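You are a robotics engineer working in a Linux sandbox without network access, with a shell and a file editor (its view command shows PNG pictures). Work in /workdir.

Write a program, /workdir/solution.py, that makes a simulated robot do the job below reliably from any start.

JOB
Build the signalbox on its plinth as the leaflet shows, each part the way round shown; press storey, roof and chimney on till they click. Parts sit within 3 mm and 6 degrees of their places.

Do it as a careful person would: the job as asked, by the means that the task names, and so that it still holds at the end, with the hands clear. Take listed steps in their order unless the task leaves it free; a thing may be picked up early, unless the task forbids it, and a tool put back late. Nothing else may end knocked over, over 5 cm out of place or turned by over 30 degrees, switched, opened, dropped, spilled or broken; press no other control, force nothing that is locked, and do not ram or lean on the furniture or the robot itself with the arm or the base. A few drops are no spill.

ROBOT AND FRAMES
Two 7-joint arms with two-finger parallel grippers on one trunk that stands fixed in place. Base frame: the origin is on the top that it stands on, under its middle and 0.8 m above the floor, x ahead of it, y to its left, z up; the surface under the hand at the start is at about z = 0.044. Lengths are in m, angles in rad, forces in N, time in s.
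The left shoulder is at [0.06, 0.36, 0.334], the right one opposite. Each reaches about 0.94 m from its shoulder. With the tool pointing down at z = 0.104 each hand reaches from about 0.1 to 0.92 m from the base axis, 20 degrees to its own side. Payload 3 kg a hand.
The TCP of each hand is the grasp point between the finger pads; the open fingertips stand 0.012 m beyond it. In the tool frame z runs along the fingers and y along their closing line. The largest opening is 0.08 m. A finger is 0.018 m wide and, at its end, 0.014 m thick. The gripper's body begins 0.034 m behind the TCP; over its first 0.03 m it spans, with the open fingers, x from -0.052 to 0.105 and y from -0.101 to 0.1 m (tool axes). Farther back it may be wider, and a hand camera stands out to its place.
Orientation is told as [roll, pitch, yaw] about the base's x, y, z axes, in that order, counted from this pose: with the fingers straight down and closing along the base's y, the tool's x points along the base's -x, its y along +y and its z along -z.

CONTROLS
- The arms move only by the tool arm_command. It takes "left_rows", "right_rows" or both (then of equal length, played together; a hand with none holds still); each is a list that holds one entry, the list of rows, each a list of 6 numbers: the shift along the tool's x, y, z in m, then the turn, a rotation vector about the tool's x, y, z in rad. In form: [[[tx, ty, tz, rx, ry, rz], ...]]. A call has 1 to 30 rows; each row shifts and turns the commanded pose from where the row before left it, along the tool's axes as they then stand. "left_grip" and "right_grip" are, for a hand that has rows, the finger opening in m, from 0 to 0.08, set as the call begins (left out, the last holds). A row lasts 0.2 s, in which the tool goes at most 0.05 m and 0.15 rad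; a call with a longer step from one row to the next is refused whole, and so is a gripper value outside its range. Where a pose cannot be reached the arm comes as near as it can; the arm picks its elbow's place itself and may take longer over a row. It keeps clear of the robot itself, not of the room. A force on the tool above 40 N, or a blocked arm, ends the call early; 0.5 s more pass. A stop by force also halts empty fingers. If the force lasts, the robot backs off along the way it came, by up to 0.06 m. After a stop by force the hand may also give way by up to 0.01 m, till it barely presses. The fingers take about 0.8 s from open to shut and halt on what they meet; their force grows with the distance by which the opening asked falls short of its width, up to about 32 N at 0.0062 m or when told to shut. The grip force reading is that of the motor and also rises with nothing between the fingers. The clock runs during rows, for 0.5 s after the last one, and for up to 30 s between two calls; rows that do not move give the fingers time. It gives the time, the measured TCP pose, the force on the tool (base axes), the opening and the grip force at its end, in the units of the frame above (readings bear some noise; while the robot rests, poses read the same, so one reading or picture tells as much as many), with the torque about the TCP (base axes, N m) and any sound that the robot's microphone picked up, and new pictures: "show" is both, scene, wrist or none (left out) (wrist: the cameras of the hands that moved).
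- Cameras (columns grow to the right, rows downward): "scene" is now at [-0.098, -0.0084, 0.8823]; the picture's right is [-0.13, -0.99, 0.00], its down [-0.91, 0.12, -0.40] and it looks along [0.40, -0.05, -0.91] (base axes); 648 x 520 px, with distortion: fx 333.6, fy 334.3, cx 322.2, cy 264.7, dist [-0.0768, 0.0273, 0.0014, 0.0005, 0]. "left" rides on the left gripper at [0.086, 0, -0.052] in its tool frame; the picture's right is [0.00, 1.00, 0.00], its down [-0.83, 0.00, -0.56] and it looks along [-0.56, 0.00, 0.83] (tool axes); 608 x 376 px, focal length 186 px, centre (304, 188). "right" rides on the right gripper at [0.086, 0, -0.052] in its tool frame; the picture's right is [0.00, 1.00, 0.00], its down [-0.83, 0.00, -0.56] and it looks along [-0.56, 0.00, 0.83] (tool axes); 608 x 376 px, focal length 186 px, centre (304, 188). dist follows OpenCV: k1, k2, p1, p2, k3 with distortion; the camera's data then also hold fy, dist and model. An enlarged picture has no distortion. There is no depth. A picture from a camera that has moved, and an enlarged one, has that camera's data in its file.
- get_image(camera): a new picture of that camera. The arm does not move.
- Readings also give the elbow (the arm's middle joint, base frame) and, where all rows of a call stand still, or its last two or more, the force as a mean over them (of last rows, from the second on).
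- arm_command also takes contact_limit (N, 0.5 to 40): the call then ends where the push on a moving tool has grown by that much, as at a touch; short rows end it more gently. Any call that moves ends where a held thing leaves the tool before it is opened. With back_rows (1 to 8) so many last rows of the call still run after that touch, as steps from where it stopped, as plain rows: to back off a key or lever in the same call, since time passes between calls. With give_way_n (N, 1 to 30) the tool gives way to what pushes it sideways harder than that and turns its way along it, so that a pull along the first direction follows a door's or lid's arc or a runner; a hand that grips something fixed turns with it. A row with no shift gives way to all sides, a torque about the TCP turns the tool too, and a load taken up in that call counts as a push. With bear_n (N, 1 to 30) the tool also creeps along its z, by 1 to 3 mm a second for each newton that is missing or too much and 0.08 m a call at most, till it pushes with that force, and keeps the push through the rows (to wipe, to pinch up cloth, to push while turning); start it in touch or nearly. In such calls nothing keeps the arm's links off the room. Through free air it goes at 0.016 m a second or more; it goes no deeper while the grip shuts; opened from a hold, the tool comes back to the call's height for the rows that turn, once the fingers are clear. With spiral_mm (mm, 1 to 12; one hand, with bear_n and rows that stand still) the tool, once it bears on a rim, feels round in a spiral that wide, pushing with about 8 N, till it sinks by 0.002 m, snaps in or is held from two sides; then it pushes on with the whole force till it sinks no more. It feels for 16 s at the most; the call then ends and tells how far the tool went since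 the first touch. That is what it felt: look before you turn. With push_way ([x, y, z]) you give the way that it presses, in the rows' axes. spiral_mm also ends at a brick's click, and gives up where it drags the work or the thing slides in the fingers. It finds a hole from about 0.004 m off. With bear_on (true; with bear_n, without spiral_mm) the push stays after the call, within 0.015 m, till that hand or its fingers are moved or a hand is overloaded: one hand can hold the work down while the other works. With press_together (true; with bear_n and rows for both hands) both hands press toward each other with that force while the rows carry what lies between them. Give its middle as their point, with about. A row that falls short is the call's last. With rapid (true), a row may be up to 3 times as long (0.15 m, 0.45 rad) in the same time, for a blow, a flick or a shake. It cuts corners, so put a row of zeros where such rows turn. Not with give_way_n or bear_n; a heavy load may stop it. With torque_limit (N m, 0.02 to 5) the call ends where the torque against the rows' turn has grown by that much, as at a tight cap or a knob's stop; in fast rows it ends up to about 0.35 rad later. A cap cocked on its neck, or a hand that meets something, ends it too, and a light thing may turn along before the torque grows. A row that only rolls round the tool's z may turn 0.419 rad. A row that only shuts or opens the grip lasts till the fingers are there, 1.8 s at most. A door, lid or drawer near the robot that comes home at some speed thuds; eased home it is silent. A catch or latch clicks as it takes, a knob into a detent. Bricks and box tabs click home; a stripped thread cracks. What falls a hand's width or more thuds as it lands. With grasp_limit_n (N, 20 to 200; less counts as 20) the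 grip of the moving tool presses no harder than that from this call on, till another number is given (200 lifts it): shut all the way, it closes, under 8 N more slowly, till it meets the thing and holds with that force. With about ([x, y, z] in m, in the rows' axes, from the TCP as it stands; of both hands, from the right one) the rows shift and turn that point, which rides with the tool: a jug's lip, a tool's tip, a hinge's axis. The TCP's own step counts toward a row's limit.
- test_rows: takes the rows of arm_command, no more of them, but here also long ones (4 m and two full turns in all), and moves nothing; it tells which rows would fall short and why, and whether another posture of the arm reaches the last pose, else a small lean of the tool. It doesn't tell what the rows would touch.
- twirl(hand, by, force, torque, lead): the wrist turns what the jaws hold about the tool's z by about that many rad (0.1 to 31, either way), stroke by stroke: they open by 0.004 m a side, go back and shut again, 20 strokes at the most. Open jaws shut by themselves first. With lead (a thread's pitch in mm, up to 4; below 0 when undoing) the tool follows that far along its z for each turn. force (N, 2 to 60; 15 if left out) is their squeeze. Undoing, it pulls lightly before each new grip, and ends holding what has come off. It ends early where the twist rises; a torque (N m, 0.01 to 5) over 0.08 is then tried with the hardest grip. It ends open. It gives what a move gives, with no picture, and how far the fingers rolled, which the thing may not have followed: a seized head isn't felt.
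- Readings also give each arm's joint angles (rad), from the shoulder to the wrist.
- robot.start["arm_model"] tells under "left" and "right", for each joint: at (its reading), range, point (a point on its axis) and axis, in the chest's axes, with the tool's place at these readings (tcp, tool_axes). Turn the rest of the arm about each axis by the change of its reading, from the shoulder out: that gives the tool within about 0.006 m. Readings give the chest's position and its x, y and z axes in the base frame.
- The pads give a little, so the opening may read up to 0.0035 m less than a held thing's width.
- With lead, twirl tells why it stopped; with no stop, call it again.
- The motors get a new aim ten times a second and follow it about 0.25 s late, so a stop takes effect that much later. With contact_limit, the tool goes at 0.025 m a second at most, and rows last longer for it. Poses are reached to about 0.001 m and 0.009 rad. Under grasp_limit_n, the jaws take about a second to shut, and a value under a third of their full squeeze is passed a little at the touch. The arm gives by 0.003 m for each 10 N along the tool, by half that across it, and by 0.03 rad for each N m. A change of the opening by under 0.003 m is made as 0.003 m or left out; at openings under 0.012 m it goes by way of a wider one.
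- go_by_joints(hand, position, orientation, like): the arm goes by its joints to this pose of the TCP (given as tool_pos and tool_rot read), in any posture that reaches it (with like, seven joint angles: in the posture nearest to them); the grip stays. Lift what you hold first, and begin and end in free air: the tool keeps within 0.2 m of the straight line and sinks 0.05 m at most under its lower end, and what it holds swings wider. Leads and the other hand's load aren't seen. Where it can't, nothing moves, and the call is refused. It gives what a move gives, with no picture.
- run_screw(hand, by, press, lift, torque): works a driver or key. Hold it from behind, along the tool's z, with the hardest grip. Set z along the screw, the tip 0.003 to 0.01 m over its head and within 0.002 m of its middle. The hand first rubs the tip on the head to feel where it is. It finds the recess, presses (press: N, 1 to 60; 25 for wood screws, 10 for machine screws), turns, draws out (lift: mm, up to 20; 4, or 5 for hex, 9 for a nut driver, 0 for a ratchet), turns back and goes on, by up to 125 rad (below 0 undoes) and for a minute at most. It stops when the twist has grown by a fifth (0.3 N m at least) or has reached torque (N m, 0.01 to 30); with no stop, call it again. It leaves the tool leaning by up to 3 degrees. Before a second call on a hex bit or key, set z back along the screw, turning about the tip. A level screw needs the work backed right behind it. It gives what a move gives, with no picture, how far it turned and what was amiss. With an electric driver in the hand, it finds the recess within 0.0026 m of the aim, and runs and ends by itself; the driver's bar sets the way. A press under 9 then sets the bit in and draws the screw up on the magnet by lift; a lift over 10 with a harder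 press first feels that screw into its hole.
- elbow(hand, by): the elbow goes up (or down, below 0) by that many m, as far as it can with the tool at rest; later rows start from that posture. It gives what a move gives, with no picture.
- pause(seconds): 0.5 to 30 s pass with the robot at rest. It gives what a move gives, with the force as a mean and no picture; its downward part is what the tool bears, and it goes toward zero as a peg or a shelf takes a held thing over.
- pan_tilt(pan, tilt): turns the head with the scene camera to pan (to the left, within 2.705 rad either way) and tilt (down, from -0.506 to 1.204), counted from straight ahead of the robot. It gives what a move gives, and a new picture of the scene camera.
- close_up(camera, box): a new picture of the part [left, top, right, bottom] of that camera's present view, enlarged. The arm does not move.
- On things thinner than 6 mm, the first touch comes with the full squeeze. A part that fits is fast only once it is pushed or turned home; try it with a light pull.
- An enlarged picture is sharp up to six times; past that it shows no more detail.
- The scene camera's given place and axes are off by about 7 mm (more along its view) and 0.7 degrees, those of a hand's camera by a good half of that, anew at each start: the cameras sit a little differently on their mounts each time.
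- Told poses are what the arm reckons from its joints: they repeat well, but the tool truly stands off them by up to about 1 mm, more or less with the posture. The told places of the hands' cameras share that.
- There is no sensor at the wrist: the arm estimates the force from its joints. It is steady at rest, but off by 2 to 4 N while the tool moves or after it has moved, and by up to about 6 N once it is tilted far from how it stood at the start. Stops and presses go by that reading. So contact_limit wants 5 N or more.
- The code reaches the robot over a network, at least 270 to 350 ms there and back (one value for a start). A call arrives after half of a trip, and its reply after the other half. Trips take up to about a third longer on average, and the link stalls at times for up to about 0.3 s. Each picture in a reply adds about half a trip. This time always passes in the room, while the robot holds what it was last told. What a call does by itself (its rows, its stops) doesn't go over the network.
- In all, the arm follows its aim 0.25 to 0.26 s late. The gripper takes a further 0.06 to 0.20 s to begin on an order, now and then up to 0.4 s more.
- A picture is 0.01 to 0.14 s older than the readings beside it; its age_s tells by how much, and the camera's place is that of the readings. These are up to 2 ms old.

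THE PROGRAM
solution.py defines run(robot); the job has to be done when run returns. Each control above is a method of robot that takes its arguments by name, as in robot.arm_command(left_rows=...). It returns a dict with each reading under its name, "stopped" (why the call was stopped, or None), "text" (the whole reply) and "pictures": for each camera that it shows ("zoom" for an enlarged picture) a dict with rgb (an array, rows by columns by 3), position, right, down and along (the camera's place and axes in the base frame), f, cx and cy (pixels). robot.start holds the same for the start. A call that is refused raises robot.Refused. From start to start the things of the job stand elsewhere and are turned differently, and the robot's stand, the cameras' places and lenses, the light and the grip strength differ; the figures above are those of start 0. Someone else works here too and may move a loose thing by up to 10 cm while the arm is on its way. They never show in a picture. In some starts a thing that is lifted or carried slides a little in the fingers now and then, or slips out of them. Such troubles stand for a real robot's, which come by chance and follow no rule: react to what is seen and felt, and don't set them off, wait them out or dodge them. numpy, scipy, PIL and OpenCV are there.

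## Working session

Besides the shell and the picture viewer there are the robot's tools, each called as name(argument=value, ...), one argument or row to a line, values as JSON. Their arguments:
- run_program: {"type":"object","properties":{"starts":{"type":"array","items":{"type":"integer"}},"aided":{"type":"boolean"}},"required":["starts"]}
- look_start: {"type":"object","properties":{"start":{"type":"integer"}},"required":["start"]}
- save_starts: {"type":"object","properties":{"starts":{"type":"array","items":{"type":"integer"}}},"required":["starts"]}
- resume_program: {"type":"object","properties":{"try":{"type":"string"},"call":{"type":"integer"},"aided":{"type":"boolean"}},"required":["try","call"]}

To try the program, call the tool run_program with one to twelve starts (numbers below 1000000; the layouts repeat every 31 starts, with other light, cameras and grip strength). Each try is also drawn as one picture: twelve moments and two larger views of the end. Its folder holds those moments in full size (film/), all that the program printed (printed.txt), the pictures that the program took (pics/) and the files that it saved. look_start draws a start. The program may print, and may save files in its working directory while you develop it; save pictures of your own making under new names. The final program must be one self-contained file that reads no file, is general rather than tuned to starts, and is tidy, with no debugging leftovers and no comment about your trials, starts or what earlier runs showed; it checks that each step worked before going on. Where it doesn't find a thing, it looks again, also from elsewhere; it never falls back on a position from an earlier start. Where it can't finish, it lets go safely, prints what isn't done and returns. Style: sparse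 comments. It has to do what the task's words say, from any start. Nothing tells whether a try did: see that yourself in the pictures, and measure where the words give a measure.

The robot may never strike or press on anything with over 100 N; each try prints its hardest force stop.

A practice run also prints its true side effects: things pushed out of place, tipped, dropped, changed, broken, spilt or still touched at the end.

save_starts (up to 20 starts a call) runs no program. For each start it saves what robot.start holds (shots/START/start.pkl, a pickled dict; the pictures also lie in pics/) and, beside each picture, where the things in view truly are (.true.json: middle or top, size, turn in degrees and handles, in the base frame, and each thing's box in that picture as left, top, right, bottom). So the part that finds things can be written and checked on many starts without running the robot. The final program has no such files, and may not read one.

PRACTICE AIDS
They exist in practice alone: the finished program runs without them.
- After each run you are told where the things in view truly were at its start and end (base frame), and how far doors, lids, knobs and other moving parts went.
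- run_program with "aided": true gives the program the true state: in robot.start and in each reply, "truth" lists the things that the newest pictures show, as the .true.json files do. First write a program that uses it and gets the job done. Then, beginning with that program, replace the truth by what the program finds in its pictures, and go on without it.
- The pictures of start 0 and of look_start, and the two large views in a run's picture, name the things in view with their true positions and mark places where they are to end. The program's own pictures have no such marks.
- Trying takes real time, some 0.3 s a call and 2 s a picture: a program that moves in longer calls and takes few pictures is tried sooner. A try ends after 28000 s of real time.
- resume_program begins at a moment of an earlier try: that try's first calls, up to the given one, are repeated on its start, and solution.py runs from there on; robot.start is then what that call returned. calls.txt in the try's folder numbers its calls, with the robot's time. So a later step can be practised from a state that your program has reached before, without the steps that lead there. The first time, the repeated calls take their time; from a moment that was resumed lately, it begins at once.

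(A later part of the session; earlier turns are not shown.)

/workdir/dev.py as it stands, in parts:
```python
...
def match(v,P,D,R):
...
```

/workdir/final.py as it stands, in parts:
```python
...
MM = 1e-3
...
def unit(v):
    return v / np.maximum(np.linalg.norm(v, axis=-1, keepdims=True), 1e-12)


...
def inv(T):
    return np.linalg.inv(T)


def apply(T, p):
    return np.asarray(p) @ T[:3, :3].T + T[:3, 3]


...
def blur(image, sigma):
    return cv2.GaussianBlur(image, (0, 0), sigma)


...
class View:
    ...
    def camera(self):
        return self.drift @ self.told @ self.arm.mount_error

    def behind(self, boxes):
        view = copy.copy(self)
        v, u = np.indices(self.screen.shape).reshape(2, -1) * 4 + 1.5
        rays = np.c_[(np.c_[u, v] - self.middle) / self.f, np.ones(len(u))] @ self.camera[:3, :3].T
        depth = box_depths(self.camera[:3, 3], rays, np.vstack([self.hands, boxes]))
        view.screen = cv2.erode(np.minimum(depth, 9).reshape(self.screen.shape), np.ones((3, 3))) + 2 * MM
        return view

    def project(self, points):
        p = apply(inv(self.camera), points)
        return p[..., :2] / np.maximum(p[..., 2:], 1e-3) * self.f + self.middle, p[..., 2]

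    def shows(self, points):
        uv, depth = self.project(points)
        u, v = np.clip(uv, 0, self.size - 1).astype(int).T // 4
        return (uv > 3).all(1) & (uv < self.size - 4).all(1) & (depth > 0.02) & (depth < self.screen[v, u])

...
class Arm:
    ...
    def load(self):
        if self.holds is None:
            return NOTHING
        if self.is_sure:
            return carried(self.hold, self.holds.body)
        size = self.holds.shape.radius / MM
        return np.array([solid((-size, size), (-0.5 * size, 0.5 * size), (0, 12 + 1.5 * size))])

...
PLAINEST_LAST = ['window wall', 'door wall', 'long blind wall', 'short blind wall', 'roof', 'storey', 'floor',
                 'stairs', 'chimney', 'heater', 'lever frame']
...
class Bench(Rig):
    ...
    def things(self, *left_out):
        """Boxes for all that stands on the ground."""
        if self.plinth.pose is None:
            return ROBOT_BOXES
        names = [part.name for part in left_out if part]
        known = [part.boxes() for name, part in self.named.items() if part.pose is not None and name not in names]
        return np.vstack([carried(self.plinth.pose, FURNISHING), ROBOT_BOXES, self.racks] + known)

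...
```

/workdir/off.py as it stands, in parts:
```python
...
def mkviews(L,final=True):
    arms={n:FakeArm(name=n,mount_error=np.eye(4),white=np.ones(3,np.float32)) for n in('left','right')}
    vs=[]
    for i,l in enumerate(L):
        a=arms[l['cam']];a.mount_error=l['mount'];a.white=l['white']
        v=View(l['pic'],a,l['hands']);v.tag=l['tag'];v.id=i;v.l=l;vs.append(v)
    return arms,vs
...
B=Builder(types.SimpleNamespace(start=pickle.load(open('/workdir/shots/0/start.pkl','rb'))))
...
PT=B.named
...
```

```bash
cd /workdir && cat src/i_build.py
```

```text
# ---------------------------------------------------------------- building

SNUG = np.array([2.5 * MM, 1.8 * MM, 3 * DEG])
NARROWING = (2.5, 1.5, 1, 0.6, 0.5)
TIME_ALLOWED = 4000


class Builder(Planner):
    def pick(self, part, choice):
        arm, part.pose = choice.arm, choice.pose
        part.misses.append((arm, part.pose @ choice.grasp))
        self.park(arm.other)
        arm.grip(choice.opening)
        self.go(arm, choice.posture)
        view = self.snap(arm, part.outline(), 0.015).behind(self.things(part))
        found = fit(part.shape, part.pose, [view], (3, 2, 1.5, 1, 0.6, 0.5), (part.pose, within(1, 0.5)))
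        self.note('before grasp', found.share, found.seen, offset(part.pose, found.pose) / np.repeat([MM, DEG], 3))
        if found.share < 0.5 and found.seen > 20:
            part.misses.pop()
            raise Trouble('the %s is no longer where it was' % part.name)
        part.pose = found.pose
        self.close_on(part, choice)
        part.misses.pop()
        return arm

    def close_on(self, part, choice):
        """From the posture before the part, go in and shut the fingers on it."""
        arm, _, _, approach, opening, grasp, width, _ = choice
        start, goal = arm.aim, part.pose @ approach
        arm.move(self.entry(part, goal), goal, step=0.0045, contact_limit=9)
        if not arm.is_at(goal, 0.003):
            arm.move(start)
            raise Trouble('the fingers met something on the way to the %s' % part.name)
        arm.grip(0)
        self.note('gripped', arm.width / MM, width / MM, arm.force)
        if not max(width - 0.0045, 0.0006) < arm.width < max(width + 0.0015, opening - PICK_PLAY + 0.0015):
            arm.grip(opening)
            arm.move(start)
            raise Trouble('the fingers did not close on the %s' % part.name)
        arm.hold = squared(inv(arm.tool) @ goal @ inv(grasp), grasp)
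        arm.holds, arm.held_width, arm.span, arm.is_sure = part, arm.width, width, True
        arm.other.holds, part.setbacks = None, []

    def lift(self, arm):
        part = arm.holds
        if separation(part.boxes()[None], self.scene(part))[0] < 0.004:
            height = self.overhead(part, part.pose)
            if not arm.move(raised(arm.aim, 0.012), step=0.004):
                arm.move(raised(arm.aim, height - 0.012), step=0.012)

    def steady(self, view, base, part):
        """The view, shifted so that the base stands in it just where it is taken to be."""
        found = fit(base.shape, base.pose, [view.behind(self.things(base))], NARROWING, (base.pose, within(1.2, 0.2)))
        self.note('steady', view.arm.name, found.share, found.seen, offset(base.pose, found.pose) / np.repeat([MM, DEG], 3))
        view.drift = base.pose @ inv(found.pose) if found.share > 0.45 else np.eye(4)
        view.shows_base = found.share > 0.6 and found.seen > 50
        return view.behind(self.things(part))

    def post(self, arm, part, T):
        """Bring the other hand's camera to where it shows the part best when that is at T."""
        hand = carried(T @ inv(part.pose) @ arm.tool, hand_boxes(arm.width)) if arm.holds else NOTHING
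        blockers = np.vstack([self.things(part), hand])
        if self.move_to_see(arm.other, part.at(T), (0.3, 0.38), (40, 52, 62, 72), blockers, [arm.eye()] + self.posts):
            self.posts.append(arm.other.eye())

    def watch(self, arm, part):
        """Pictures of the part and its base from the working hand and from the other, if that is posted."""
        base = self.named[part.base]
        points = np.vstack([part.outline(), base.outline()])
        return [self.steady(self.snap(hand, points), base, part) for hand in [arm] + [arm.other] * bool(self.posts)]

    def gauge(self, arm, views):
        """Measure how the part sits in the hand; gives the pose at which the pictures show it."""
        part, tool = arm.holds, views[0].drift @ arm.tool
        spread = np.kron(np.eye(2), tool[:3, :3])
        firmness = spread @ within((3, 0.5, 3), (0.25, 4, 0.25)) @ spread.T
        fits = []

        def consider(T, bonus=0.0):
            found = fit(part.shape, T, views, NARROWING, (T, firmness))
            fits.append((agreement(part.shape, found, views) + bonus, found))
            return max(fits, key=lambda pair: pair[0])[1]

        consider(tool @ arm.hold, 0.15 / len(views) ** 1.5)
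        for slips in (SLIPS, WIDE_SLIPS):
            guesses = tool @ slips @ arm.hold
            for T in guesses[np.argsort(-likeness(part.shape, guesses, views, 0.002, 200))[:3]]:
                found = consider(T)
            if found.share > 0.65:
                break
        if part.dropped and part.turns == 1 and len(views) > 1:
            lead = max(merit for merit, _ in fits) - agreement(part.shape, found, views)
            for T in part.lookalikes(found.pose):
                found = consider(T, lead - 0.03)
        self.note('gauge', found.share, found.seen, offset(arm.hold, inv(tool) @ found.pose) / np.repeat([MM, DEG], 3), np.array([f[0] for f in fits]))
        if found.share < 0.55:
            if len(views) > 1 and found.seen > 100:
                arm.is_sure = False
                raise Shifted('the %s hangs askew in the fingers' % part.name)
            return tool @ arm.hold
        turned = part.name == 'storey' and way_round(found.pose, views) < -0.9
        arm.hold = inv(tool) @ found.pose @ rot_z(np.pi * turned)
        part.pose = arm.tool @ arm.hold
        return tool @ arm.hold

    def hold_over_base(self, arm, views):
        """The hold to steer by. Where the part hides its base from the working hand, the other's pictures decide."""
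        T, telling = self.gauge(arm, views), [view for view in views if view.shows_base]
        if telling and not views[0].shows_base:
            found = fit(arm.holds.shape, T, telling, NARROWING, (T, within(1.2, 0.2)))
            self.note('by the other', found.share, found.seen, offset(T, found.pose) / np.repeat([MM, DEG], 3))
            T = found.pose if found.share > 0.6 else T
        return inv(arm.tool) @ T

    def own_view(self, arm):
        return self.snap(arm, arm.holds.outline(), 0.02).behind(self.things(arm.holds))

    def deliver(self, arm):
        """Take the part that the arm holds one step on: to its seat, to the other hand or onto the board."""
        part = arm.holds
        self.lift(arm)
        target = self.destination(arm, part, inv(arm.hold), arm.span)
        if part.stages is None and (part.setbacks or not target.kind):
            self.detour_value(part, [])
            target = self.destination(arm, part, inv(arm.hold), arm.span)
        self.note('deliver', target.kind, target.worth, target.kind and inv(self.plinth.pose) @ target.pose)
        if not target.kind or len(part.setbacks) > 3:
            return self.put_down(arm)
        part.setbacks.append((target.kind, target.pose))
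        self.park(arm.other)
        self.go(arm, target.posture)
        self.posts = []
        if target.kind == 'meeting':
            return self.hand_over(arm, target.taker)
        if target.kind == 'seat' and not part.aside:
            self.seat(arm, target.pose)
            self.release(arm, target.pose)
            self.finish(arm, part)
        else:
            self.stage(arm, target.pose)
            self.release(arm, target.pose)
            part.patience *= 0.7

    def tool_for(self, arm, T):
        """The tool pose that puts the held part at T."""
        goal = T @ inv(arm.hold)
        room = hand_room(goal[None], opened(np.array([arm.span]), SEAT_PLAY), self.scene(arm.holds))[0]
        if gap(goal, arm.tool)[1] > 0.25 or room < -0.001:
            raise Shifted('the %s has slid in the fingers' % arm.holds.name)
        return goal

    def stage(self, arm, T):
        self.gauge(arm, [self.own_view(arm)])
        goal = self.tool_for(arm, T)
        if not arm.move(raised(goal, 0.004), step=0.005, contact_limit=9):
            arm.move(raised(goal, -0.001), step=0.001, contact_limit=5)

    def hand_over(self, arm, taker):
        part = arm.holds
        taker.arm.grip(taker.opening)
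        self.go(taker.arm, taker.posture)
        self.gauge(arm, [self.own_view(arm), self.snap(taker.arm, part.outline(), 0.02).behind(self.things(part))])
        room = side_by_side(inv(arm.hold), arm.span, taker.grasp[None], np.array([taker.width]))[0]
        if gap(part.pose, taker.pose)[1] > 0.6 or not room:
            raise Shifted('the %s has slid in the fingers' % part.name)
        self.close_on(part, taker)
        arm.grip(opened(arm.span, PICK_PLAY))
        if not arm.move(arm.aim @ shift(z=-0.03), step=0.008):
            arm.move(arm.aim @ shift(z=0.03 - STANDOFF))

    def put_down(self, arm):
        """Lower what the hand holds onto a free place on the board till it touches, and let go."""
        part = arm.holds
        self.lift(arm)
        hang = -apply(DOWN @ arm.hold, part.shape.corners)[:, 2].min() if arm.is_sure else part.shape.radius
        above, below = max(hang, 0.012) + (0.04 if arm.is_sure else 0.03 + 0.6 * hang), max(hang, 0.016)
        goals = np.array([shift(*self.free_spot(part)) @ rot_z(yaw) @ DOWN for yaw in np.arange(12) * np.pi / 6])
        q, ease = arm.reach(raised(goals, above), self.scene(part), True)
        room = hand_room(raised(goals, below), np.full(len(goals), 0.08), self.things(part))
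        best = np.argmax(np.clip(ease, 0, 0.6) * (0.001 + np.maximum(room, 0)) * arm.nearness(q))
        self.park(arm.other)
        self.go(arm, q[best])
        if not arm.move(raised(goals[best], below + 0.01), step=0.004, contact_limit=6):
            arm.move(raised(goals[best], below - 0.003), step=0.002, contact_limit=5)
        self.release(arm, arm.tool @ arm.hold)
        part.dropped = self.shaken = True

    def release(self, arm, T):
        part, arm.holds = arm.holds, None
        part.pose, part.aside = arm.tool @ arm.hold, False
        arm.grip(opened(arm.span, SEAT_PLAY) if arm.is_sure else opened(arm.span, 0.03))
        back = self.entry(part, arm.aim) if arm.is_sure else raised(arm.aim, 0.06)
        part.pose = T
        arm.move(back, step=0.008)

    def drag(self, part, choice):
        arm, posture, touch, side, travel = choice
        part.visited += [part.middle(), part.middle() + travel]
        self.park(arm.other)
        arm.grip(0)
        self.go(arm, posture)
        if not arm.move(shift(*0.005 * side) @ touch, step=0.005, contact_limit=8):
            if side is UP:
                arm.move(raised(touch, -0.005), step=0.0015, contact_limit=5)
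                downward = (-arm.aim[2, :3]).tolist()
                arm.move(arm.aim, arm.aim, shift(*travel) @ arm.aim, step=0.0035, bear_n=6, push_way=downward)
                arm.aim = arm.tool.copy()
            else:
                arm.move(touch, shift(*travel) @ touch, step=0.004, contact_limit=10)
            part.pose, part.dropped = shift(*(arm.tool - touch)[:2, 3]) @ part.pose, True
        arm.move(shift(*0.005 * side) @ arm.aim, shift(*0.005 * side) @ arm.aim @ shift(z=-0.04), step=0.006)

    def seat(self, arm, T):
        part = arm.holds
        rim = part.depth - (T[2, 3] - (self.plinth.pose @ part.set_down)[2, 3])
        ready = raised(T, rim + 0.007)
        for _ in range(3):
            self.post(arm, part, ready)
            for look in range(3):
                before = arm.hold
                views = self.watch(arm, part)
                hold = self.hold_over_base(arm, views)
                if gap(before, arm.hold)[1] > 5 * DEG:
                    self.post(arm, part, part.pose)
                    arm.hold = before
                    hold = self.hold_over_base(arm, views + self.watch(arm, part)[1:])
                self.tool_for(arm, T)
                if look and gap(before, arm.hold)[0] < 0.0015 and gap(before, arm.hold)[1] < 1.2 * DEG:
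                    break
                arm.move(ready @ inv(hold), step=0.005, contact_limit=10)
            if self.insert(arm, T @ inv(hold), rim):
                return
            arm.move(raised(arm.tool, max(ready[2, 3] - (arm.tool @ hold)[2, 3], 0.005)), step=0.004)
        raise Trouble('the %s does not go into its place' % part.name)

    def insert(self, arm, goal, rim):
        """Lower the hand to the goal, feeling for the way in where the part lands on the rim."""
        def height():
            self.note('  at', offset(goal, arm.tool) / np.repeat([MM, DEG], 3), arm.force)
            return arm.tool[2, 3] - goal[2, 3]

        part, clicks = arm.holds, self.clicks
        if arm.move(raised(goal, rim + 0.002), step=0.003, contact_limit=12):
            return False
        stopped = arm.move(raised(goal, max(rim - 0.005, -0.001)), step=0.001, contact_limit=7)
        if part.clicks:
            arm.bear(24, -UP, 8)
            if self.clicks == clicks and height() > 0.0012:
                arm.move(raised(goal, rim + 0.002), step=0.002)
                feel = {} if part.name == 'roof' or self.clicks > clicks else {'spiral_mm': 3}
                arm.bear(26, -UP, **feel)
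            part.clicked = self.clicks > clicks
            return -0.005 < height() < 0.0012 or part.clicked
        if stopped and height() > rim - 0.0015:
            arm.bear(10, -UP, spiral_mm=3)
            if height() > rim - 0.002:
                return False
            goal = shift(*(arm.tool - goal)[:2, 3]) @ goal
        if height() > 0.006:
            arm.move(raised(goal, 0.003), step=0.003, contact_limit=10)
        arm.bear(7, -UP)
        return height() < max(0.0018, rim - 0.015)

    def push(self, part, T, ways, travel, force):
        """Push with the fingertips on the part till it stands at T; it begins that far short of it."""
        value = self.fitness(part, ways, T, 0, 0.0005, 0.006)
        for row, arm in zip(value, self.arms):
            row /= 1 + 0.1 / np.sqrt(np.abs(arm.q - PARKED).sum() + 1e-6)
        short = shift(*(0.004 * unit(travel) + travel))
        for side, turn, k in zip(*np.unravel_index(np.argsort(-value, axis=None)[:8], value.shape)):
            arm, twin, tool = self.arms[side], part.copies(T)[turn], ways.tool[k]
            postures = value[side, turn, k] > 0 and self.way_in(arm, part, short @ twin, tool, ways.width[k], 0)
            if postures:
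                break
        else:
            raise Trouble('no hand can push on the %s' % part.name)
        self.park(arm.other)
        self.posts = []
        arm.grip(ways.width[k])
        self.go(arm, postures[0])
        start, goal = arm.aim, twin @ tool
        if not arm.move(short @ goal, step=0.005, contact_limit=9):
            arm.move(goal, step=0.0015, contact_limit=8)
        self.note('  pushed', offset(goal, arm.tool) / np.repeat([MM, DEG], 3), arm.force)
        arm.bear(force, -travel, 8)
        self.note('  bore', offset(goal, arm.tool) / np.repeat([MM, DEG], 3), arm.force)
        arm.move(arm.aim @ shift(z=-0.012), start, step=0.008)
        return arm

    def press(self, part, height):
        yaws, opening = ([0], 0.046) if part.name == 'storey' else (np.arange(4) * np.pi / 4, 0)
        ways = pushes([shift(*part.top) @ rot_z(yaw) @ DOWN for yaw in yaws], opening)
        clicks = self.clicks
        arm = self.push(part, self.seat_of(part), ways, height * UP, 30 if part.clicks else 8)
        part.clicked |= self.clicks > clicks
        return arm

    def slide_in(self, stairs):
        treads = [shift(0.005, -0.0283 + 0.00519 * k, 0.0136 + 0.0072 * k) for k in (1, 2)]
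        ways = pushes([tread @ rot_z(yaw * DEG) @ rot_x((54 + lean) * DEG) @ shift(z=0.009 * np.sin(lean * DEG))
                       @ DOWN @ rot_z(roll * DEG)
                       for tread in treads for yaw in (-8, 0) for lean in (6, 12) for roll in (75, 90, 105)])
        arm = self.push(stairs, raised(self.seat_of(stairs), 0.003), ways, -STAIRS_SLIDE * self.plinth.pose[:3, 1], 6)
        stairs.pose = self.seat_of(stairs)
        return arm

    def seat_near(self, part):
        return min(part.copies(self.seat_of(part)), key=lambda twin: gap(twin, part.pose)[1])

    def misfit(self, part):
        """How far the part is from its seat: sideways, upward and in its turn."""
        centre = shift(*part.shape.centre)
        error = offset(self.seat_near(part) @ centre, part.pose @ centre)
        return np.array([np.linalg.norm(error[:2]), error[2], np.linalg.norm(error[3:] * (1, 1, part.turns <= 4))])

    def inspect(self, arm, part):
        """Measure where the part stands in or over its seat."""
        seat = self.seat_near(part)
        if not self.posts:
            self.post(arm, part, seat)
        views = self.watch(arm, part)
        way, reach = (-self.plinth.pose[:3, 1], STAIRS_SLIDE) if part.name == 'stairs' else (UP, part.depth)
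        short = standing_at(np.outer(np.arange(0.002, reach + MM, 0.002), way)) @ seat
        guesses = [seat, part.pose, *short[np.argsort(-likeness(part.shape, short, views, 0.0015, 300))[:4]]]
        fits = [fit(part.shape, T, views, prior=(T, within(0.7, 1))) for T in guesses]
        merits = [agreement(part.shape, found, views) for found in fits]
        found = fits[np.argmax(merits) if max(merits) > merits[0] + 0.02 else 0]
        part.pose = found.pose
        self.note('misfit', found.share, found.seen, self.misfit(part) / (MM, MM, DEG), np.array(merits))
        if found.share < 0.5 and not part.clicked:
            raise Trouble('the %s is not seen in its place' % part.name)

    def finish(self, arm, part):
        """Bring a part that has been let go at its seat right home."""
        if part.name == 'stairs' and self.misfit(part)[0] > SNUG[0]:
            arm = self.slide_in(part)
        for attempt in range(3):
            self.inspect(arm, part)
            error = self.misfit(part)
            if part.clicked or (error < SNUG).all() and (attempt == 2 or not part.clicks):
                part.pose, part.fitted = self.seat_of(part), True
                return
            if attempt < 2 and error[0] < SNUG[0]:
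                arm = self.press(part, max(error[1], 0) + 0.002)
            elif attempt < 2 and part.name == 'stairs' and abs((inv(self.seat_of(part)) @ part.pose)[0, 3]) < 0.003:
                arm = self.slide_in(part)
            else:
                break
        raise Trouble('the %s does not sit right' % part.name)

    def holder(self):
        return next((arm for arm in self.arms if arm.holds), None)

    def advance(self, part):
        """One attempt to bring the part, or else what a hand still holds, a step on."""
        arm = self.holder()
        if arm and not arm.is_sure:
            return self.put_down(arm)
        if arm:
            self.gauge(arm, [self.own_view(arm)])
            return self.deliver(arm)
        self.locate(part)
        if part.tries > 1 and (self.misfit(part) < SNUG).all():
            self.posts = []
            return self.finish(self.nearest_arm(part), part)
        self.review(part)
        choice = self.choose_grasp(part)
        if choice is None or choice.value < DOUBTFUL:
            obstacle = None if part.aside else self.obstacle(part)
            if obstacle:
                obstacle.aside, obstacle.tries = True, obstacle.tries + 1
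                return self.advance(obstacle)
            drag = (choice is None or part.tries % 3) and self.choose_drag(part, 0.002 if choice else 0)
            if drag:
                return self.drag(part, drag)
            choice = choice and self.choose_grasp(part)
        if choice is None:
            raise Trouble('the %s lies where no hand can take it' % part.name)
        return self.deliver(self.pick(part, choice))

    def next_part(self):
        """The first part that isn't in place. After a fall, seek what fell and check the loose fittings again."""
        storey = self.named['storey']
        if self.shaken and not self.holder():
            self.shaken = False
            for part in self.parts:
                if part.pose is None:
                    with contextlib.suppress(Trouble):
                        self.locate(part)
            if storey.pose is None or self.misfit(storey)[0] > 0.05:
                self.named['heater'].fitted = self.named['lever frame'].fitted = False
        return next((part for part in self.parts if not part.fitted), None)

    def build(self):
        for _ in range(2):
            with contextlib.suppress(Trouble):
                self.survey()
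                break
        else:
            self.survey()
        for part in iter(self.next_part, None):
            part.tries, part.aside = part.tries + 1, False
            if part.tries > 25 or self.clock > TIME_ALLOWED:
                raise Trouble('the %s would not go into its place' % part.name)
            try:
                self.advance(part)
            except Trouble as trouble:
                self.note('TROUBLE', trouble)
                print('Trying again, since %s.' % trouble)
                if isinstance(trouble, Shifted):
                    del part.setbacks[-1:]

    def withdraw(self):
        """Put down whatever is still held, and take both hands away from the work."""
        for _ in range(3):
            with contextlib.suppress(Trouble):
                if self.holder():
                    self.put_down(self.holder())
            for arm in self.arms:
                with contextlib.suppress(Trouble):
                    if not arm.holds:
                        self.park(arm)


def run(robot):
    builder = Builder(robot)
    try:
        builder.build()
    except Trouble as trouble:
        print('Stopped, since %s.' % trouble)
    except (ArithmeticError, AttributeError, LookupError, TypeError, ValueError, cv2.error) as error:
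        print('Stopped by an error: %r.' % error)
    finally:
        builder.withdraw()
    missing = [part.name for part in builder.parts if not part.fitted]
    print('Not in place: %s.' % ', '.join(missing) if missing else 'The signalbox is built.')
```

```bash
cd /workdir && cat dev.py devtail.py body_main.py && head -60 runs/040_start358/notes.txt | cut -c1-220
```

```text
import pickle,sys,os
exec(open('/workdir/src/a_geom.py').read())
np.set_printoptions(precision=3,suppress=True,linewidth=160)
def load(run): return pickle.load(open(f'/workdir/runs/{run}/log.pkl','rb'))
class V:
    def __init__(s,l):
        p=l['pic'];s.l=l;s.hand=l['cam'];s.rgb=p['rgb'];s.f=p['f'];s.c=np.array([p['cx'],p['cy']])-HALF
        C=np.eye(4);C[:3,:3]=Rotation.from_matrix(np.c_[p['right'],p['down'],p['along']]).as_matrix();C[:3,3]=p['position'];s.told=C
        s.img=cv2.GaussianBlur(np.sqrt(s.rgb.astype(np.float32)/255+0.01),(0,0),0.8);s.fix=np.eye(4)
    @property
    def T(s): return s.told@s.fix
    def proj(s,P):
        q=apply(inv(s.T),P);return q[:,:2]/q[:,2:]*s.f+s.c
    def ray(s,uv): return s.T[:3,:3]@np.r_[(np.array(uv)-s.c)/s.f,1]
HALF=0.5
def visible(sh,T,v): return sh.edges_seen(apply(inv(T),v.T[:3,3]))
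def draw(v,items,scale=2,crop=True,gain=1.4,margin=25):
    im=cv2.resize(np.clip(255*(v.rgb[...,::-1]/255.)**(1/gain),0,255).astype(np.uint8),None,fx=scale,fy=scale,interpolation=cv2.INTER_CUBIC)
    allp=[]
    for sh,T in items:
        ok=visible(sh,T,v);uv=(v.proj(apply(T,sh.points[ok]))+0.5)*scale-0.5;allp.append(uv)
        for u in uv:
            if abs(u).max()<1e4: cv2.circle(im,(int(u[0]*16),int(u[1]*16)),14,(255,255,0),-1,cv2.LINE_AA,4)
    if crop:
        a=np.vstack(allp);lo=np.clip(a.min(0)-margin,0,None).astype(int);hi=(a.max(0)+margin).astype(int)
        im=im[lo[1]:hi[1],lo[0]:hi[0]]
    return im
def tile(ims,out,W=1800):
    rows=[[]];w=0
    for i in ims:
        if i.size==0: continue
        if w+i.shape[1]>W and rows[-1]: rows.append([]);w=0
        rows[-1].append(i);w+=i.shape[1]
    Wm=max(sum(i.shape[1] for i in r) for r in rows)
    M=np.zeros((sum(max(i.shape[0] for i in r) for r in rows),Wm,3),np.uint8);y=0
    for r in rows:
        x=0
        for i in r: M[y:y+i.shape[0],x:x+i.shape[1]]=i;x+=i.shape[1]
        y+=max(i.shape[0] for i in r)
    cv2.imwrite(out,M)
def match(v,P,D,R):
    u=v.proj(P);t=unit(v.proj(P+D*1e-4)-u);n=np.c_[-t[:,1],t[:,0]]
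    s=np.arange(-R-2,R+2.01,1.0)
    g=u[:,None,None]+s[None,:,None,None]*n[:,None,None]+np.array([-3,-1.5,0,1.5,3])[None,None,:,None]*t[:,None,None]
    g=g.reshape(len(P),-1,2).astype(np.float32)
    pr=cv2.remap(v.img,g[...,0],g[...,1],cv2.INTER_LINEAR,borderMode=cv2.BORDER_REPLICATE).reshape(len(P),len(s),5,3).mean(2)
    e=np.linalg.norm(pr[:,2:]-pr[:,:-2],axis=2);s=s[1:-1]
    pk=(e[:,1:-1]>=e[:,:-2])&(e[:,1:-1]>e[:,2:])
    sc=np.where(pk,np.minimum(e[:,1:-1],0.12)*np.exp(-0.5*(s[1:-1]/(0.55*R))**2),0)
    k=sc.argmax(1)+1;i=np.arange(len(P))
    a,b,c=e[i,k-1],e[i,k],e[i,k+1]
    off=s[k]+np.clip(0.5*(a-c)/np.minimum(a-2*b+c,-1e-9),-.5,.5)
    w=np.clip((b-0.012)/0.04,0,1)*(sc.max(1)>0)*(u>3).all(1)*(u<np.array(v.rgb.shape[1::-1])-4).all(1)
    return u+off[:,None]*n,n,w
def bundle(make,par,free,T,views,Rs,calib=(),jitter=0,verbose=True,prior=1.0):
    """make(par)->pieces. Fits pose, free params, camera fixes, optional per-view jitter."""
    par=dict(par);hands=list(calib)
    for R in Rs:
        pcs=make(par);sh=Shape(pcs,2.0)
        # derivative of edge points wrt params through the corners of their pieces
        dP=[]
        if free:
            V0=[p[0] for p in pcs]
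            own=np.zeros(len(sh.points),int);ia=own.copy();ib=own.copy();fr=np.zeros(len(own));best=np.full(len(own),1e9)
            Pm=sh.points/MM
            for k,vv in enumerate(V0):
                near=np.where(((Pm>=vv.min(0)-1e-4)&(Pm<=vv.max(0)+1e-4)).all(1))[0]
                for i,j in itertools.combinations(range(len(vv)),2):
                    r=vv[j]-vv[i];L2=r@r
                    if L2<1e-12 or not len(near): continue
                    c=near[np.abs(sh.runs[near]@r)>np.sqrt(L2)*(1-1e-6)]
                    if not len(c): continue
                    f=(Pm[c]-vv[i])@r/L2;d=np.linalg.norm(Pm[c]-vv[i]-f[:,None]*r,axis=1)+10*((f<0)|(f>1))
                    m=d<best[c]-1e-7;c2=c[m];best[c2]=d[m];own[c2]=k;ia[c2]=i;ib[c2]=j;fr[c2]=f[m]
            off=np.cumsum([0]+[len(x) for x in V0]);A0=np.vstack(V0)
            for name in free:
                dV=(np.vstack([p[0] for p in make({**par,name:par[name]+0.01})])-A0)/0.01
                dP.append((dV[off[own]+ia]*(1-fr[:,None])+dV[off[own]+ib]*fr[:,None])*MM)
        nv=len(views);NP=6+len(free)+6*len(hands)+(3*nv if jitter else 0)
        Js,rs,ws=[],[],[]
        for vi,v in enumerate(views):
            ok=visible(sh,T,v);P=apply(T,sh.points[ok]);D=sh.runs[ok]@T[:3,:3].T
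            Rv=max(2,int(round(R*MM*v.f/np.linalg.norm(T[:3,3]-v.T[:3,3]))))
            q,n,w=match(v,P,D,Rv)
            C=v.T;pc=apply(inv(C),P);u=v.proj(P)
            gc=np.c_[n*v.f/pc[:,2:],-(n*pc[:,:2]).sum(1)*v.f/pc[:,2]**2];g=gc@C[:3,:3].T
            J=np.zeros((len(P),NP));J[:,:3]=g;J[:,3:6]=np.cross(P-T[:3,3],g)
            for k,d in enumerate(dP): J[:,6+k]=(g*(d[ok]@T[:3,:3].T)).sum(1)
            if v.hand in hands:
                o=6+len(free)+6*hands.index(v.hand);J[:,o:o+3]=-gc;J[:,o+3:o+6]=-np.cross(pc,gc)
            if jitter: o=NP-3*nv+3*vi;J[:,o:o+3]=-g
            Js.append(J);rs.append(((q-u)*n).sum(1));ws.append(np.c_[w,np.full(len(w),max(0.6,Rv/3))])
        J=np.vstack(Js);r=np.concatenate(rs);w,sg=np.vstack(ws).T
        pri=np.r_[[1e2]*3,[1]*3,[prior]*len(free),([1/0.005**2]*3+[1/0.01**2]*3)*len(hands),[1/(jitter or 1)**2]*(3*nv if jitter else 0)]
        x0=np.zeros(NP)
        for hi,hh in enumerate(hands):
            fx=[v.fix for v in views if v.hand==hh][0];o=6+len(free)+6*hi;x0[o:o+6]=np.r_[fx[:3,3],turn_of(fx)]
        if jitter: x0[-3*nv:]=np.concatenate([getattr(v,'jit',np.zeros(3)) for v in views])
        x=np.zeros(NP)
        for it in range(5):
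            W=w/(1+((r-J@x)/sg)**2)**2/sg**2
            x=np.linalg.solve((J.T*W)@J+np.diag(pri),J.T@(W*r)-pri*x0)
        T=nudge(T,x[:6])
        for k,name in enumerate(free): par[name]+=x[6+k]
        for vi,v in enumerate(views):
            if v.hand in hands: o=6+len(free)+6*hands.index(v.hand);v.fix=v.fix@pose(x[o:o+3],x[o+3:o+6])
            if jitter: o=NP-3*nv+3*vi;v.told[:3,3]+=x[o:o+3];v.jit=x0[o:o+3]+x[o:o+3]
    if verbose:
        res=r-J@x;print('inl',(w*(abs(res)<1)).sum()/len(w),'med',np.median(abs(res[w>0.5])),'T',T[:3,3]*1e3,Rotation.from_matrix(T[:3,:3]).as_euler('xyz',True))
        print({k:round(float(par[k]),2) for k in free})
    return T,par
FIX1={'left':pose(np.array([2.33,.45,-7.8])*MM,np.array([.40,.32,-.41])*DEG),'right':pose(np.array([-1.81,3.2,0])*MM,np.array([.107,.308,.054])*DEG)}
def V1(l):
    v=V(l);v.fix=FIX1.get(v.hand,np.eye(4));return v
def onplane(v,uv,n,d):
    r=v.ray(uv);o=v.T[:3,3];n=np.array(n,float);return o+r*(d-n@o)/(n@r)
def tri(obs):
    A=np.zeros((3,3));b=np.zeros(3)
    for v,uv in obs:
        r=unit(v.ray(uv));M=np.eye(3)-np.outer(r,r);A+=M;b+=M@v.T[:3,3]
    return np.linalg.solve(A,b)
def ortho(v,T,z,xr,yr,res=0.2,step=10,gain=1.3):
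    X,Y=np.meshgrid(np.arange(*xr,res),np.arange(yr[1],yr[0],-res))
    uv=v.proj(apply(T,np.c_[X.ravel(),Y.ravel(),np.full(X.size,z)]*MM)).reshape(*X.shape,2).astype(np.float32)
    im=cv2.remap(np.clip(255*(v.rgb[...,::-1]/255.)**(1/gain),0,255).astype(np.uint8),uv[...,0],uv[...,1],cv2.INTER_CUBIC)
    for x in range(int(np.ceil(xr[0]/step))*step,xr[1],step):
        c=int((x-xr[0])/res);cv2.line(im,(c,0),(c,8),(0,255,255));cv2.putText(im,str(x),(c-8,20),0,0.35,(0,255,255));im[::6,c]=(0,255,255)
    for y in range(int(np.ceil(yr[0]/step))*step,yr[1],step):
        c=min(int((yr[1]-y)/res),len(im)-1);cv2.line(im,(0,c),(8,c),(0,255,255));cv2.putText(im,str(y),(10,c+4),0,0.35,(0,255,255));im[c,::6]=(0,255,255)
    return im
exec(open('/workdir/src/b_arm.py').read())
def truth(S):
    import json,glob
    out={}
    for f in sorted(glob.glob(f'/workdir/shots/{S}/pics/*.true.json')):
        d=json.load(open(f))
        for t in (d['things'] if isinstance(d,dict) else d):
            if 'size' in t: out[t['name']]=t
    return out
exec(open('/workdir/src/c_vision.py').read());exec(open('/workdir/src/e_parts.py').read())


import pickle, time, traceback, warnings
warnings.simplefilter('ignore')
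NAMES = {'plinth': 'stone plinth', 'floor': 'plank floor', 'heater': 'black model heater', 'storey': 'glazed storey', 'roof': 'slate roof', 'chimney': 'brick chimney', 'stairs': 'green staircase'}
np.set_printoptions(suppress=True, linewidth=200)
def desc(T): return '%s %s' % (np.round(T[:3, 3] * 1e3, 1), np.round(Rotation.from_matrix(T[:3, :3]).as_euler('xyz', True), 1))
class Dev(BASE):
    def __init__(s, robot):
        s.cpu = 0; s.last = ''; s.spans = []; s.log = []; s.moves = []; s.truth = {}; s.tag = ''; s.t = 0; s.n = 0; s.out = open('notes.txt', 'w', buffering=1); s.raw = open('raw.txt', 'w', buffering=1); s.brief = []
        super().__init__(robot); s.take(robot.start)
    def take(s, r):
        for t in r.get('truth') or []:
            if 'size' in t: s.truth[t['name']] = t
    def call(s, c, **a):
        if c == 'go_by_joints':
            h = getattr(s, a['hand']); s.moves.append([a['hand'], h.q, np.array(a['like']), h.other.q, h.width, False])
        cpu = time.process_time() - s.cpu
        try: r = super().call(c, **a)
        except Declined as e:
            if c == 'go_by_joints': s.moves[-1][-1] = True
            else: s.note('REFUSED', c, str(e)[:150])
            raise
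        except Trouble as e:
            s.n += 1; s.note('in', c, [desc(x.tool) for x in s.arms]); raise
        s.cpu = time.process_time()
        if c == 'go_by_joints': s.spans.append((a['hand'], s.moves[-1][1], s.moves[-1][2], h.q, bool(h.holds), r['time_s'] - s.t - cpu, s.n, s.last))
        s.last = c
        s.take(r); s.t = r.get('time_s', s.t); s.n += 1
        if c != 'close_up': print('##', s.n, c, {k: (len(v[0]) if 'rows' in k else v) for k, v in a.items() if k not in ('like', 'orientation')}, '\n', r['text'], file=s.raw)
        extra = [l for l in r['text'].split('\n') if l.strip() and not l.strip().startswith(('left_', 'right_', 'left joints', 'right joints', 'chest', 'head', 'time_s', 'stopped', 'truth', 'stops so far', 'hardest press'))] if c != 'close_up' else []
        if r['stopped'] or extra: s.note('stop', str(r['stopped']).split(';')[0][-60:], extra or '')
        if c == 'close_up': s.pic = r['pictures']['zoom']
        return r
    def snap(s, arm, points, *a, **k):
        v = super().snap(arm, points, *a, **k); v.id = len(s.log)
        s.log.append(dict(tag=s.tag, cam=arm.name, pic=s.pic, hands=v.hands, mount=arm.mount_error.copy(), white=arm.white, TL=s.left.tool, TR=s.right.tool, wl=s.left.width, wr=s.right.width,
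                          truth=dict(s.truth), t=s.t, n=s.n, racks=s.racks, holds={a.name: (a.holds.name, a.hold) for a in s.arms if a.holds}, poses={n: (p.pose, p.fitted) for n, p in s.named.items()}))
        return v
    def word(s, x):
        if isinstance(x, Part):
            t = s.truth.get(NAMES.get(x.name, x.name))
            return '%s %s' % (x.name, desc(x.pose)) + (' off truth %s' % np.round((x.middle() - t['centre']) * 1e3, 1) if t else '')
        return desc(x) if getattr(x, 'shape', 0) == (4, 4) else np.round(x, 2) if isinstance(x, (float, np.floating, np.ndarray)) else x
    def note(s, *w):
        print('[%d %.0fs p%d]' % (s.n, s.t, len(s.log)), *map(s.word, w), file=s.out)
    def advance(s, part):
        if s.tag != part.name: s.tag = part.name; s.note('=====', part.name)
        return super().advance(part)
    def save(s): pickle.dump(s.log, open('log.pkl', 'wb')); pickle.dump(s.moves, open('moves.pkl', 'wb')); pickle.dump(s.spans, open('spans.pkl', 'wb'))
def run(robot):
    import resource
    d = Dev(robot)
    try:
        d.build()
    except Trouble as e:
        print('GAVE UP', e)
    except Exception:
        print(traceback.format_exc()[-500:])
    finally:
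        try: d.withdraw()
        finally: print('%.0fs cpu %.0f mem %d fitted' % (d.t, time.process_time(), resource.getrusage(0).ru_maxrss / 1e3), sum(p.fitted for p in d.parts)); d.save()
[19 44s p7] calibrate [378.6 129.6  24. ] [ -0.   0. -90.] [0.93 0.9  0.89 0.94] [0.94 0.95 0.97 0.97]
[71 135s p21] calibrate [378.7 129.7  24. ] [ -0.    0.  -90.1] [0.93 0.9  0.89 0.94 0.86 0.82 0.89 0.78] [0.95 0.95 0.96 0.96 0.97 0.96 0.99 0.98]
[71 135s p21] survey window wall [403.3 307.9  15.2] [-3.7  1.9 86.7]
[71 135s p21] survey door wall [358.9 308.1  15.1] [-2.7  2.  88.6]
[71 135s p21] survey long blind wall [448.7 309.2  14.5] [-2.2  0.2 90.3]
[71 135s p21] survey short blind wall [439.9 319.9  28.9] [ 2.5  0.5 91.5]
[71 135s p21] survey roof [ 117.7 -162.4    3.7] [-10.1   0.3  80.9]
[71 135s p21] survey storey [259.3 168.8  14.5] [ 0.4  0.  -5.9]
[71 135s p21] survey floor [247.2 360.4  13.2] [-1.1 -1.2 79. ]
[71 135s p21] survey stairs [122.2 -12.1  -0.9] [   1.2    2.9 -159.8]
[71 135s p21] survey chimney [ 272.6 -369.7   24.5] [ 95.1   7.3 -34.8]
[71 135s p21] survey heater [ 205.7 -260.8   14.4] [-1.3  1.  -7.9]
[71 135s p21] survey lever frame [ 252.8 -117.7   16.1] [  3.    8.2 128. ]
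[71 135s p21] ===== long blind wall
[78 163s p23] examine long blind wall 0.94 [1.   0.99] [0.47 0.41]
[78 163s p23] found long blind wall [446.4 309.5  13.9] [ 0.  0. 90.] [0.63 0.98]
[79 163s p24] review floor 0.55
[79 163s p24] review storey 0.69
[79 163s p24] grasp left 0.7 way 0 merit 0.7 onward 1.0 seat [-28.7   0.   47.5] [0. 0. 0.]
[83 176s p25] before grasp 1.0 172 [ 0.19  0.48 -0.38  0.33  0.21  0.18]
[85 181s p25] gripped 3.6 4.0 [-0.6 -1.9  0.7]
[87 185s p25] deliver seat 0.55 [ 0. 26.  0.] [ 0.  0. -0.]
[98 203s p26] steady left 0.87 802 [-0.4  -0.    0.25  0.1   0.03 -0.01]
[99 203s p27] steady right 0.81 593 [-0.    0.23  0.45  0.06 -0.09  0.11]
[99 203s p27] gauge 0.91 425 [-0.77 -0.35 -0.5   0.03  0.25 -0.21] [0.91 0.85 0.85 0.85]
[101 206s p28] steady left 0.86 725 [-0.33 -0.04  0.22  0.01  0.05 -0.04]
[102 206s p29] steady right 0.83 540 [-0.19  0.37  0.24  0.14  0.02  0.09]
[102 206s p29] gauge 0.9 428 [ 1.09 -0.09 -0.34  0.   -0.12 -0.05] [0.91 0.86 0.86 0.86]
[104 210s p29]   at [-0.13  0.07 55.02  0.3  -0.02  0.09] [-0.6 -1.4 -0.3]
[106 217s p29]   at [ 0.27 -0.03  0.12 -0.21 -0.01 -0.03] [-2.2  1.1  7. ]
[109 220s p30] steady left 0.92 563 [-0.3  -0.39  0.12 -0.04  0.04 -0.1 ]
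[110 220s p31] steady right 0.89 378 [-0.33 -0.01  0.23  0.03 -0.03  0.03]
[110 220s p31] misfit 0.98 337 [ 0.52 -0.23  0.42] [0.8  0.8  0.46 0.6  0.39 0.48]
[110 220s p31] ===== short blind wall
[116 238s p33] examine short blind wall 0.48 [0.83 0.53] [0.14 0.13]
[122 250s p36] search short blind wall [[0.31 0.31 0.04]
 [0.4  0.32 0.05]
 [0.33 0.31 0.05]
 [0.51 0.21 0.  ]] [0.35 0.25 0.23 0.23] [311.  309.6  14.7] [ 0.6 -0.  90.8]
[126 259s p38] examine short blind wall 0.83 [0.97 0.92] [0.37 0.35]
[126 259s p38] found short blind wall [310.4 309.1  14.1] [ 0.9  0.  89.9] [0.22 0.32]
[127 259s p39] review door wall 0.49
[127 259s p39] review floor 0.75
[127 259s p39] review window wall 0.8
[127 259s p39] review storey 0.59
[127 259s p39] grasp left 0.1 way 0 merit 0.63 onward 0.24 seat [-16.9   0.   61.7] [  0.  45. 180.]
[130 268s p40] before grasp 0.92 130 [ 0.29  0.2   0.41  0.03  0.07 -0.08]
[132 272s p40] gripped 3.2 4.0 [ 1.7 -1.5 -1.3]
[134 275s p40] deliver seat 0.14 [52.  0. 15.] [ 0.  0. 90.]
[143 288s p41] steady left 0.9 731 [ 0.12 -0.34 -0.11 -0.05  0.06 -0.05]
[144 288s p42] steady right 0.87 634 [-0.35 -0.48  0.48 -0.05  0.03  0.05]
[144 288s p42] gauge 0.97 274 [-0.31  0.34  0.76  0.28 -0.57  0.12] [0.79 0.73 0.74 0.73]
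[146 291s p43] steady left 0.94 720 [ 0.1  -0.38 -0.   -0.01  0.07 -0.08]
[147 291s p44] steady right 0.85 626 [-0.31 -0.49  0.52 -0.03  0.01  0.07]
[147 291s p44] gauge 0.98 284 [-0.06 -0.25 -0.46  0.1  -0.19 -0.04] [0.8  0.75 0.75 0.75]
[149 296s p44]   at [-0.06 -0.33 40.1   0.1   0.05  0.22] [-1.2 -1.3  0. ]
[151 302s p44]   at [ 0.64 -0.73 -6.6   0.14  0.11  0.26] [-1.1  0.1  8.9]
[154 305s p45] steady left 0.94 817 [-0.15 -0.35  0.02 -0.01  0.03 -0.21]
[155 305s p46] steady right 0.84 602 [-0.38 -0.38  0.47  0.01  0.03 -0.03]
[155 305s p46] misfit 1.0 222 [0.35 0.04 0.5 ] [0.74 0.3  0.54 0.55 0.73 0.35]
```

```bash
cd /workdir && cp -r src src_v10 && cat > t55.py <<'E'
from off import *
import re,sys
np.set_printoptions(suppress=True,linewidth=200,precision=2,floatmode='fixed')
def contrast(view,T,half):
    eye=apply(inv(T),view.camera[:3,3]);side=np.sign(eye[1])
    facing=abs(unit(eye-(0,0,0.033))[1])
    inner,outer=((-6,-3,0,3,6),(-27,-25,-19,-17,17,19,25,27)) if half>30 else ((-6,-3,0,3,6),(-19,-17,-15,15,17,19))
    red=[]
    for xs in (inner,outer):
        P=apply(T,np.array([(x,2*side,z) for x in xs for z in range(23,42,2)])*MM)
        ok=view.shows(P)
        if ok.mean()<0.4: return facing,np.nan,np.nan
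        u,v=np.round(view.project(P[ok])[0]).astype(int).T
        r,g,b=np.log(blur(view.rgb.astype(np.float32),1)[v,u]/view.arm.white+8).T
        red.append(np.median(r-g))
    return (facing,*red) if half>30 else (facing,*red[::-1])
out=[]
for run in sorted(os.path.basename(r) for r in glob.glob('runs/0[34]*') if os.path.exists(r+'/log.pkl')):
    if run<'030': continue
    L=load(run);arms,vs=mkviews(L)
    for l in open(f'runs/{run}/notes.txt'):
        m=re.match(r'\[(\d+) \d+s p(\d+)\] (found|misfit) ?(.*? wall)?',l)
        m2=re.match(r'\[.*\] ===== (.*)',l)
        if m2: cur=m2.group(1)
        if not m: continue
        name=m.group(4) if m.group(3)=='found' else cur
        if not name or 'wall' not in name: continue
        p=int(m.group(2))
        if p>=len(L): continue
        for k,(T,f) in L[p]['poses'].items(): PT[k].pose,PT[k].fitted=T,f
        B.racks=L[p]['racks'];part=PT[name]
        if part.pose is None: continue
        for v in vs[p-2:p]:
            v.arm.mount_error=L[p]['mount'] if L[p]['cam']==v.arm.name else v.l['mount'];v.arm.white=v.l['white']
            out.append((run,name,m.group(3),v.id,*contrast(v.behind(B.things(part)),part.pose,part.body[0,12]/MM)))
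pickle.dump(out,open('ident.pkl','wb'))
for name in PLAINEST_LAST[:4]:
  for kind in ('found','misfit'):
    A=np.array([o[4:] for o in out if o[1]==name and o[2]==kind and '358' not in o[0]])
    for lo,hi in ((0,.12),(.12,.25),(.25,1)):
        a=A[(A[:,0]>=lo)&(A[:,0]<hi)];n=len(a);a=a[np.isfinite(a[:,1])]
        if len(a): print(name,kind,lo,n,len(a),'brick',np.percentile(a[:,1],[0,5,50,100]),'contrast',np.percentile(a[:,1]-a[:,2],[0,5,50,95,100]))
for o in out:
    if '358' in o[0]: print(o[:4],np.array(o[4:]))
E
time python3 t55.py
```

```text
window wall found 0 5 5 brick [0.21 0.21 0.26 0.33] contrast [-0.01 -0.01  0.03  0.04  0.04]
window wall found 0.25 69 69 brick [0.59 0.61 0.70 0.84] contrast [0.58 0.61 0.76 0.84 0.89]
window wall misfit 0 35 35 brick [0.10 0.11 0.16 0.37] contrast [-0.10 -0.09  0.00  0.04  0.10]
door wall found 0.25 80 80 brick [0.63 0.66 0.75 0.90] contrast [0.91 0.95 1.05 1.12 1.16]
door wall misfit 0 39 3 brick [0.49 0.50 0.59 0.60] contrast [-0.09 -0.08  0.02  0.05  0.05]
door wall misfit 0.25 31 4 brick [0.68 0.68 0.71 0.75] contrast [0.92 0.92 0.95 1.00 1.00]
long blind wall found 0 31 31 brick [0.19 0.22 0.38 0.71] contrast [-0.02 -0.01  0.01  0.06  0.08]
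long blind wall found 0.12 1 1 brick [0.75 0.75 0.75 0.75] contrast [-0.00 -0.00 -0.00 -0.00 -0.00]
long blind wall found 0.25 38 35 brick [0.65 0.66 0.70 0.81] contrast [-0.04 -0.03 -0.00  0.02  0.03]
long blind wall misfit 0 35 34 brick [0.10 0.12 0.20 0.67] contrast [-0.12 -0.09 -0.02  0.02  0.03]
long blind wall misfit 0.25 35 31 brick [0.58 0.59 0.62 0.71] contrast [-0.03 -0.02  0.03  0.06  0.07]
short blind wall found 0 35 35 brick [0.19 0.25 0.42 0.65] contrast [-0.19 -0.14 -0.00  0.09  0.16]
short blind wall found 0.25 35 35 brick [0.59 0.63 0.74 0.84] contrast [-0.04 -0.03 -0.00  0.03  0.03]
short blind wall misfit 0 35 34 brick [0.11 0.13 0.29 0.61] contrast [-0.03 -0.02  0.03  0.18  0.20]
short blind wall misfit 0.25 35 16 brick [0.66 0.67 0.77 0.84] contrast [-0.12 -0.12 -0.02  0.01  0.01]
('040_start358', 'long blind wall', 'found', 21) [0.01 0.31 0.35]
('040_start358', 'long blind wall', 'found', 22) [0.51 0.76 0.75]
('040_start358', 'long blind wall', 'misfit', 29) [0.02 0.29 0.33]
('040_start358', 'long blind wall', 'misfit', 30) [0.76 0.60 0.57]
('040_start358', 'short blind wall', 'found', 36) [ 0.50  0.84 -0.14]
('040_start358', 'short blind wall', 'found', 37) [ 0.31  0.87 -0.08]
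('040_start358', 'short blind wall', 'misfit', 44) [0.01 0.18 0.20]
('040_start358', 'short blind wall', 'misfit', 45) [0.35  nan  nan]
('040_start358', 'window wall', 'found', 46) [0.00 0.15 0.15]
('040_start358', 'window wall', 'found', 47) [0.67 0.67 0.01]
('040_start358', 'window wall', 'misfit', 54) [0.02 0.24 0.27]
('040_start358', 'window wall', 'misfit', 55) [0.78  nan  nan]
('040_start358', 'door wall', 'found', 56) [0.67 0.73 0.71]
('040_start358', 'door wall', 'found', 57) [0.29 0.86 0.85]
('040_start358', 'door wall', 'misfit', 64) [0.02  nan  nan]
('040_start358', 'door wall', 'misfit', 65) [0.36  nan  nan]
real	0m13.668s
user	0m12.477s
sys	0m2.228s
```

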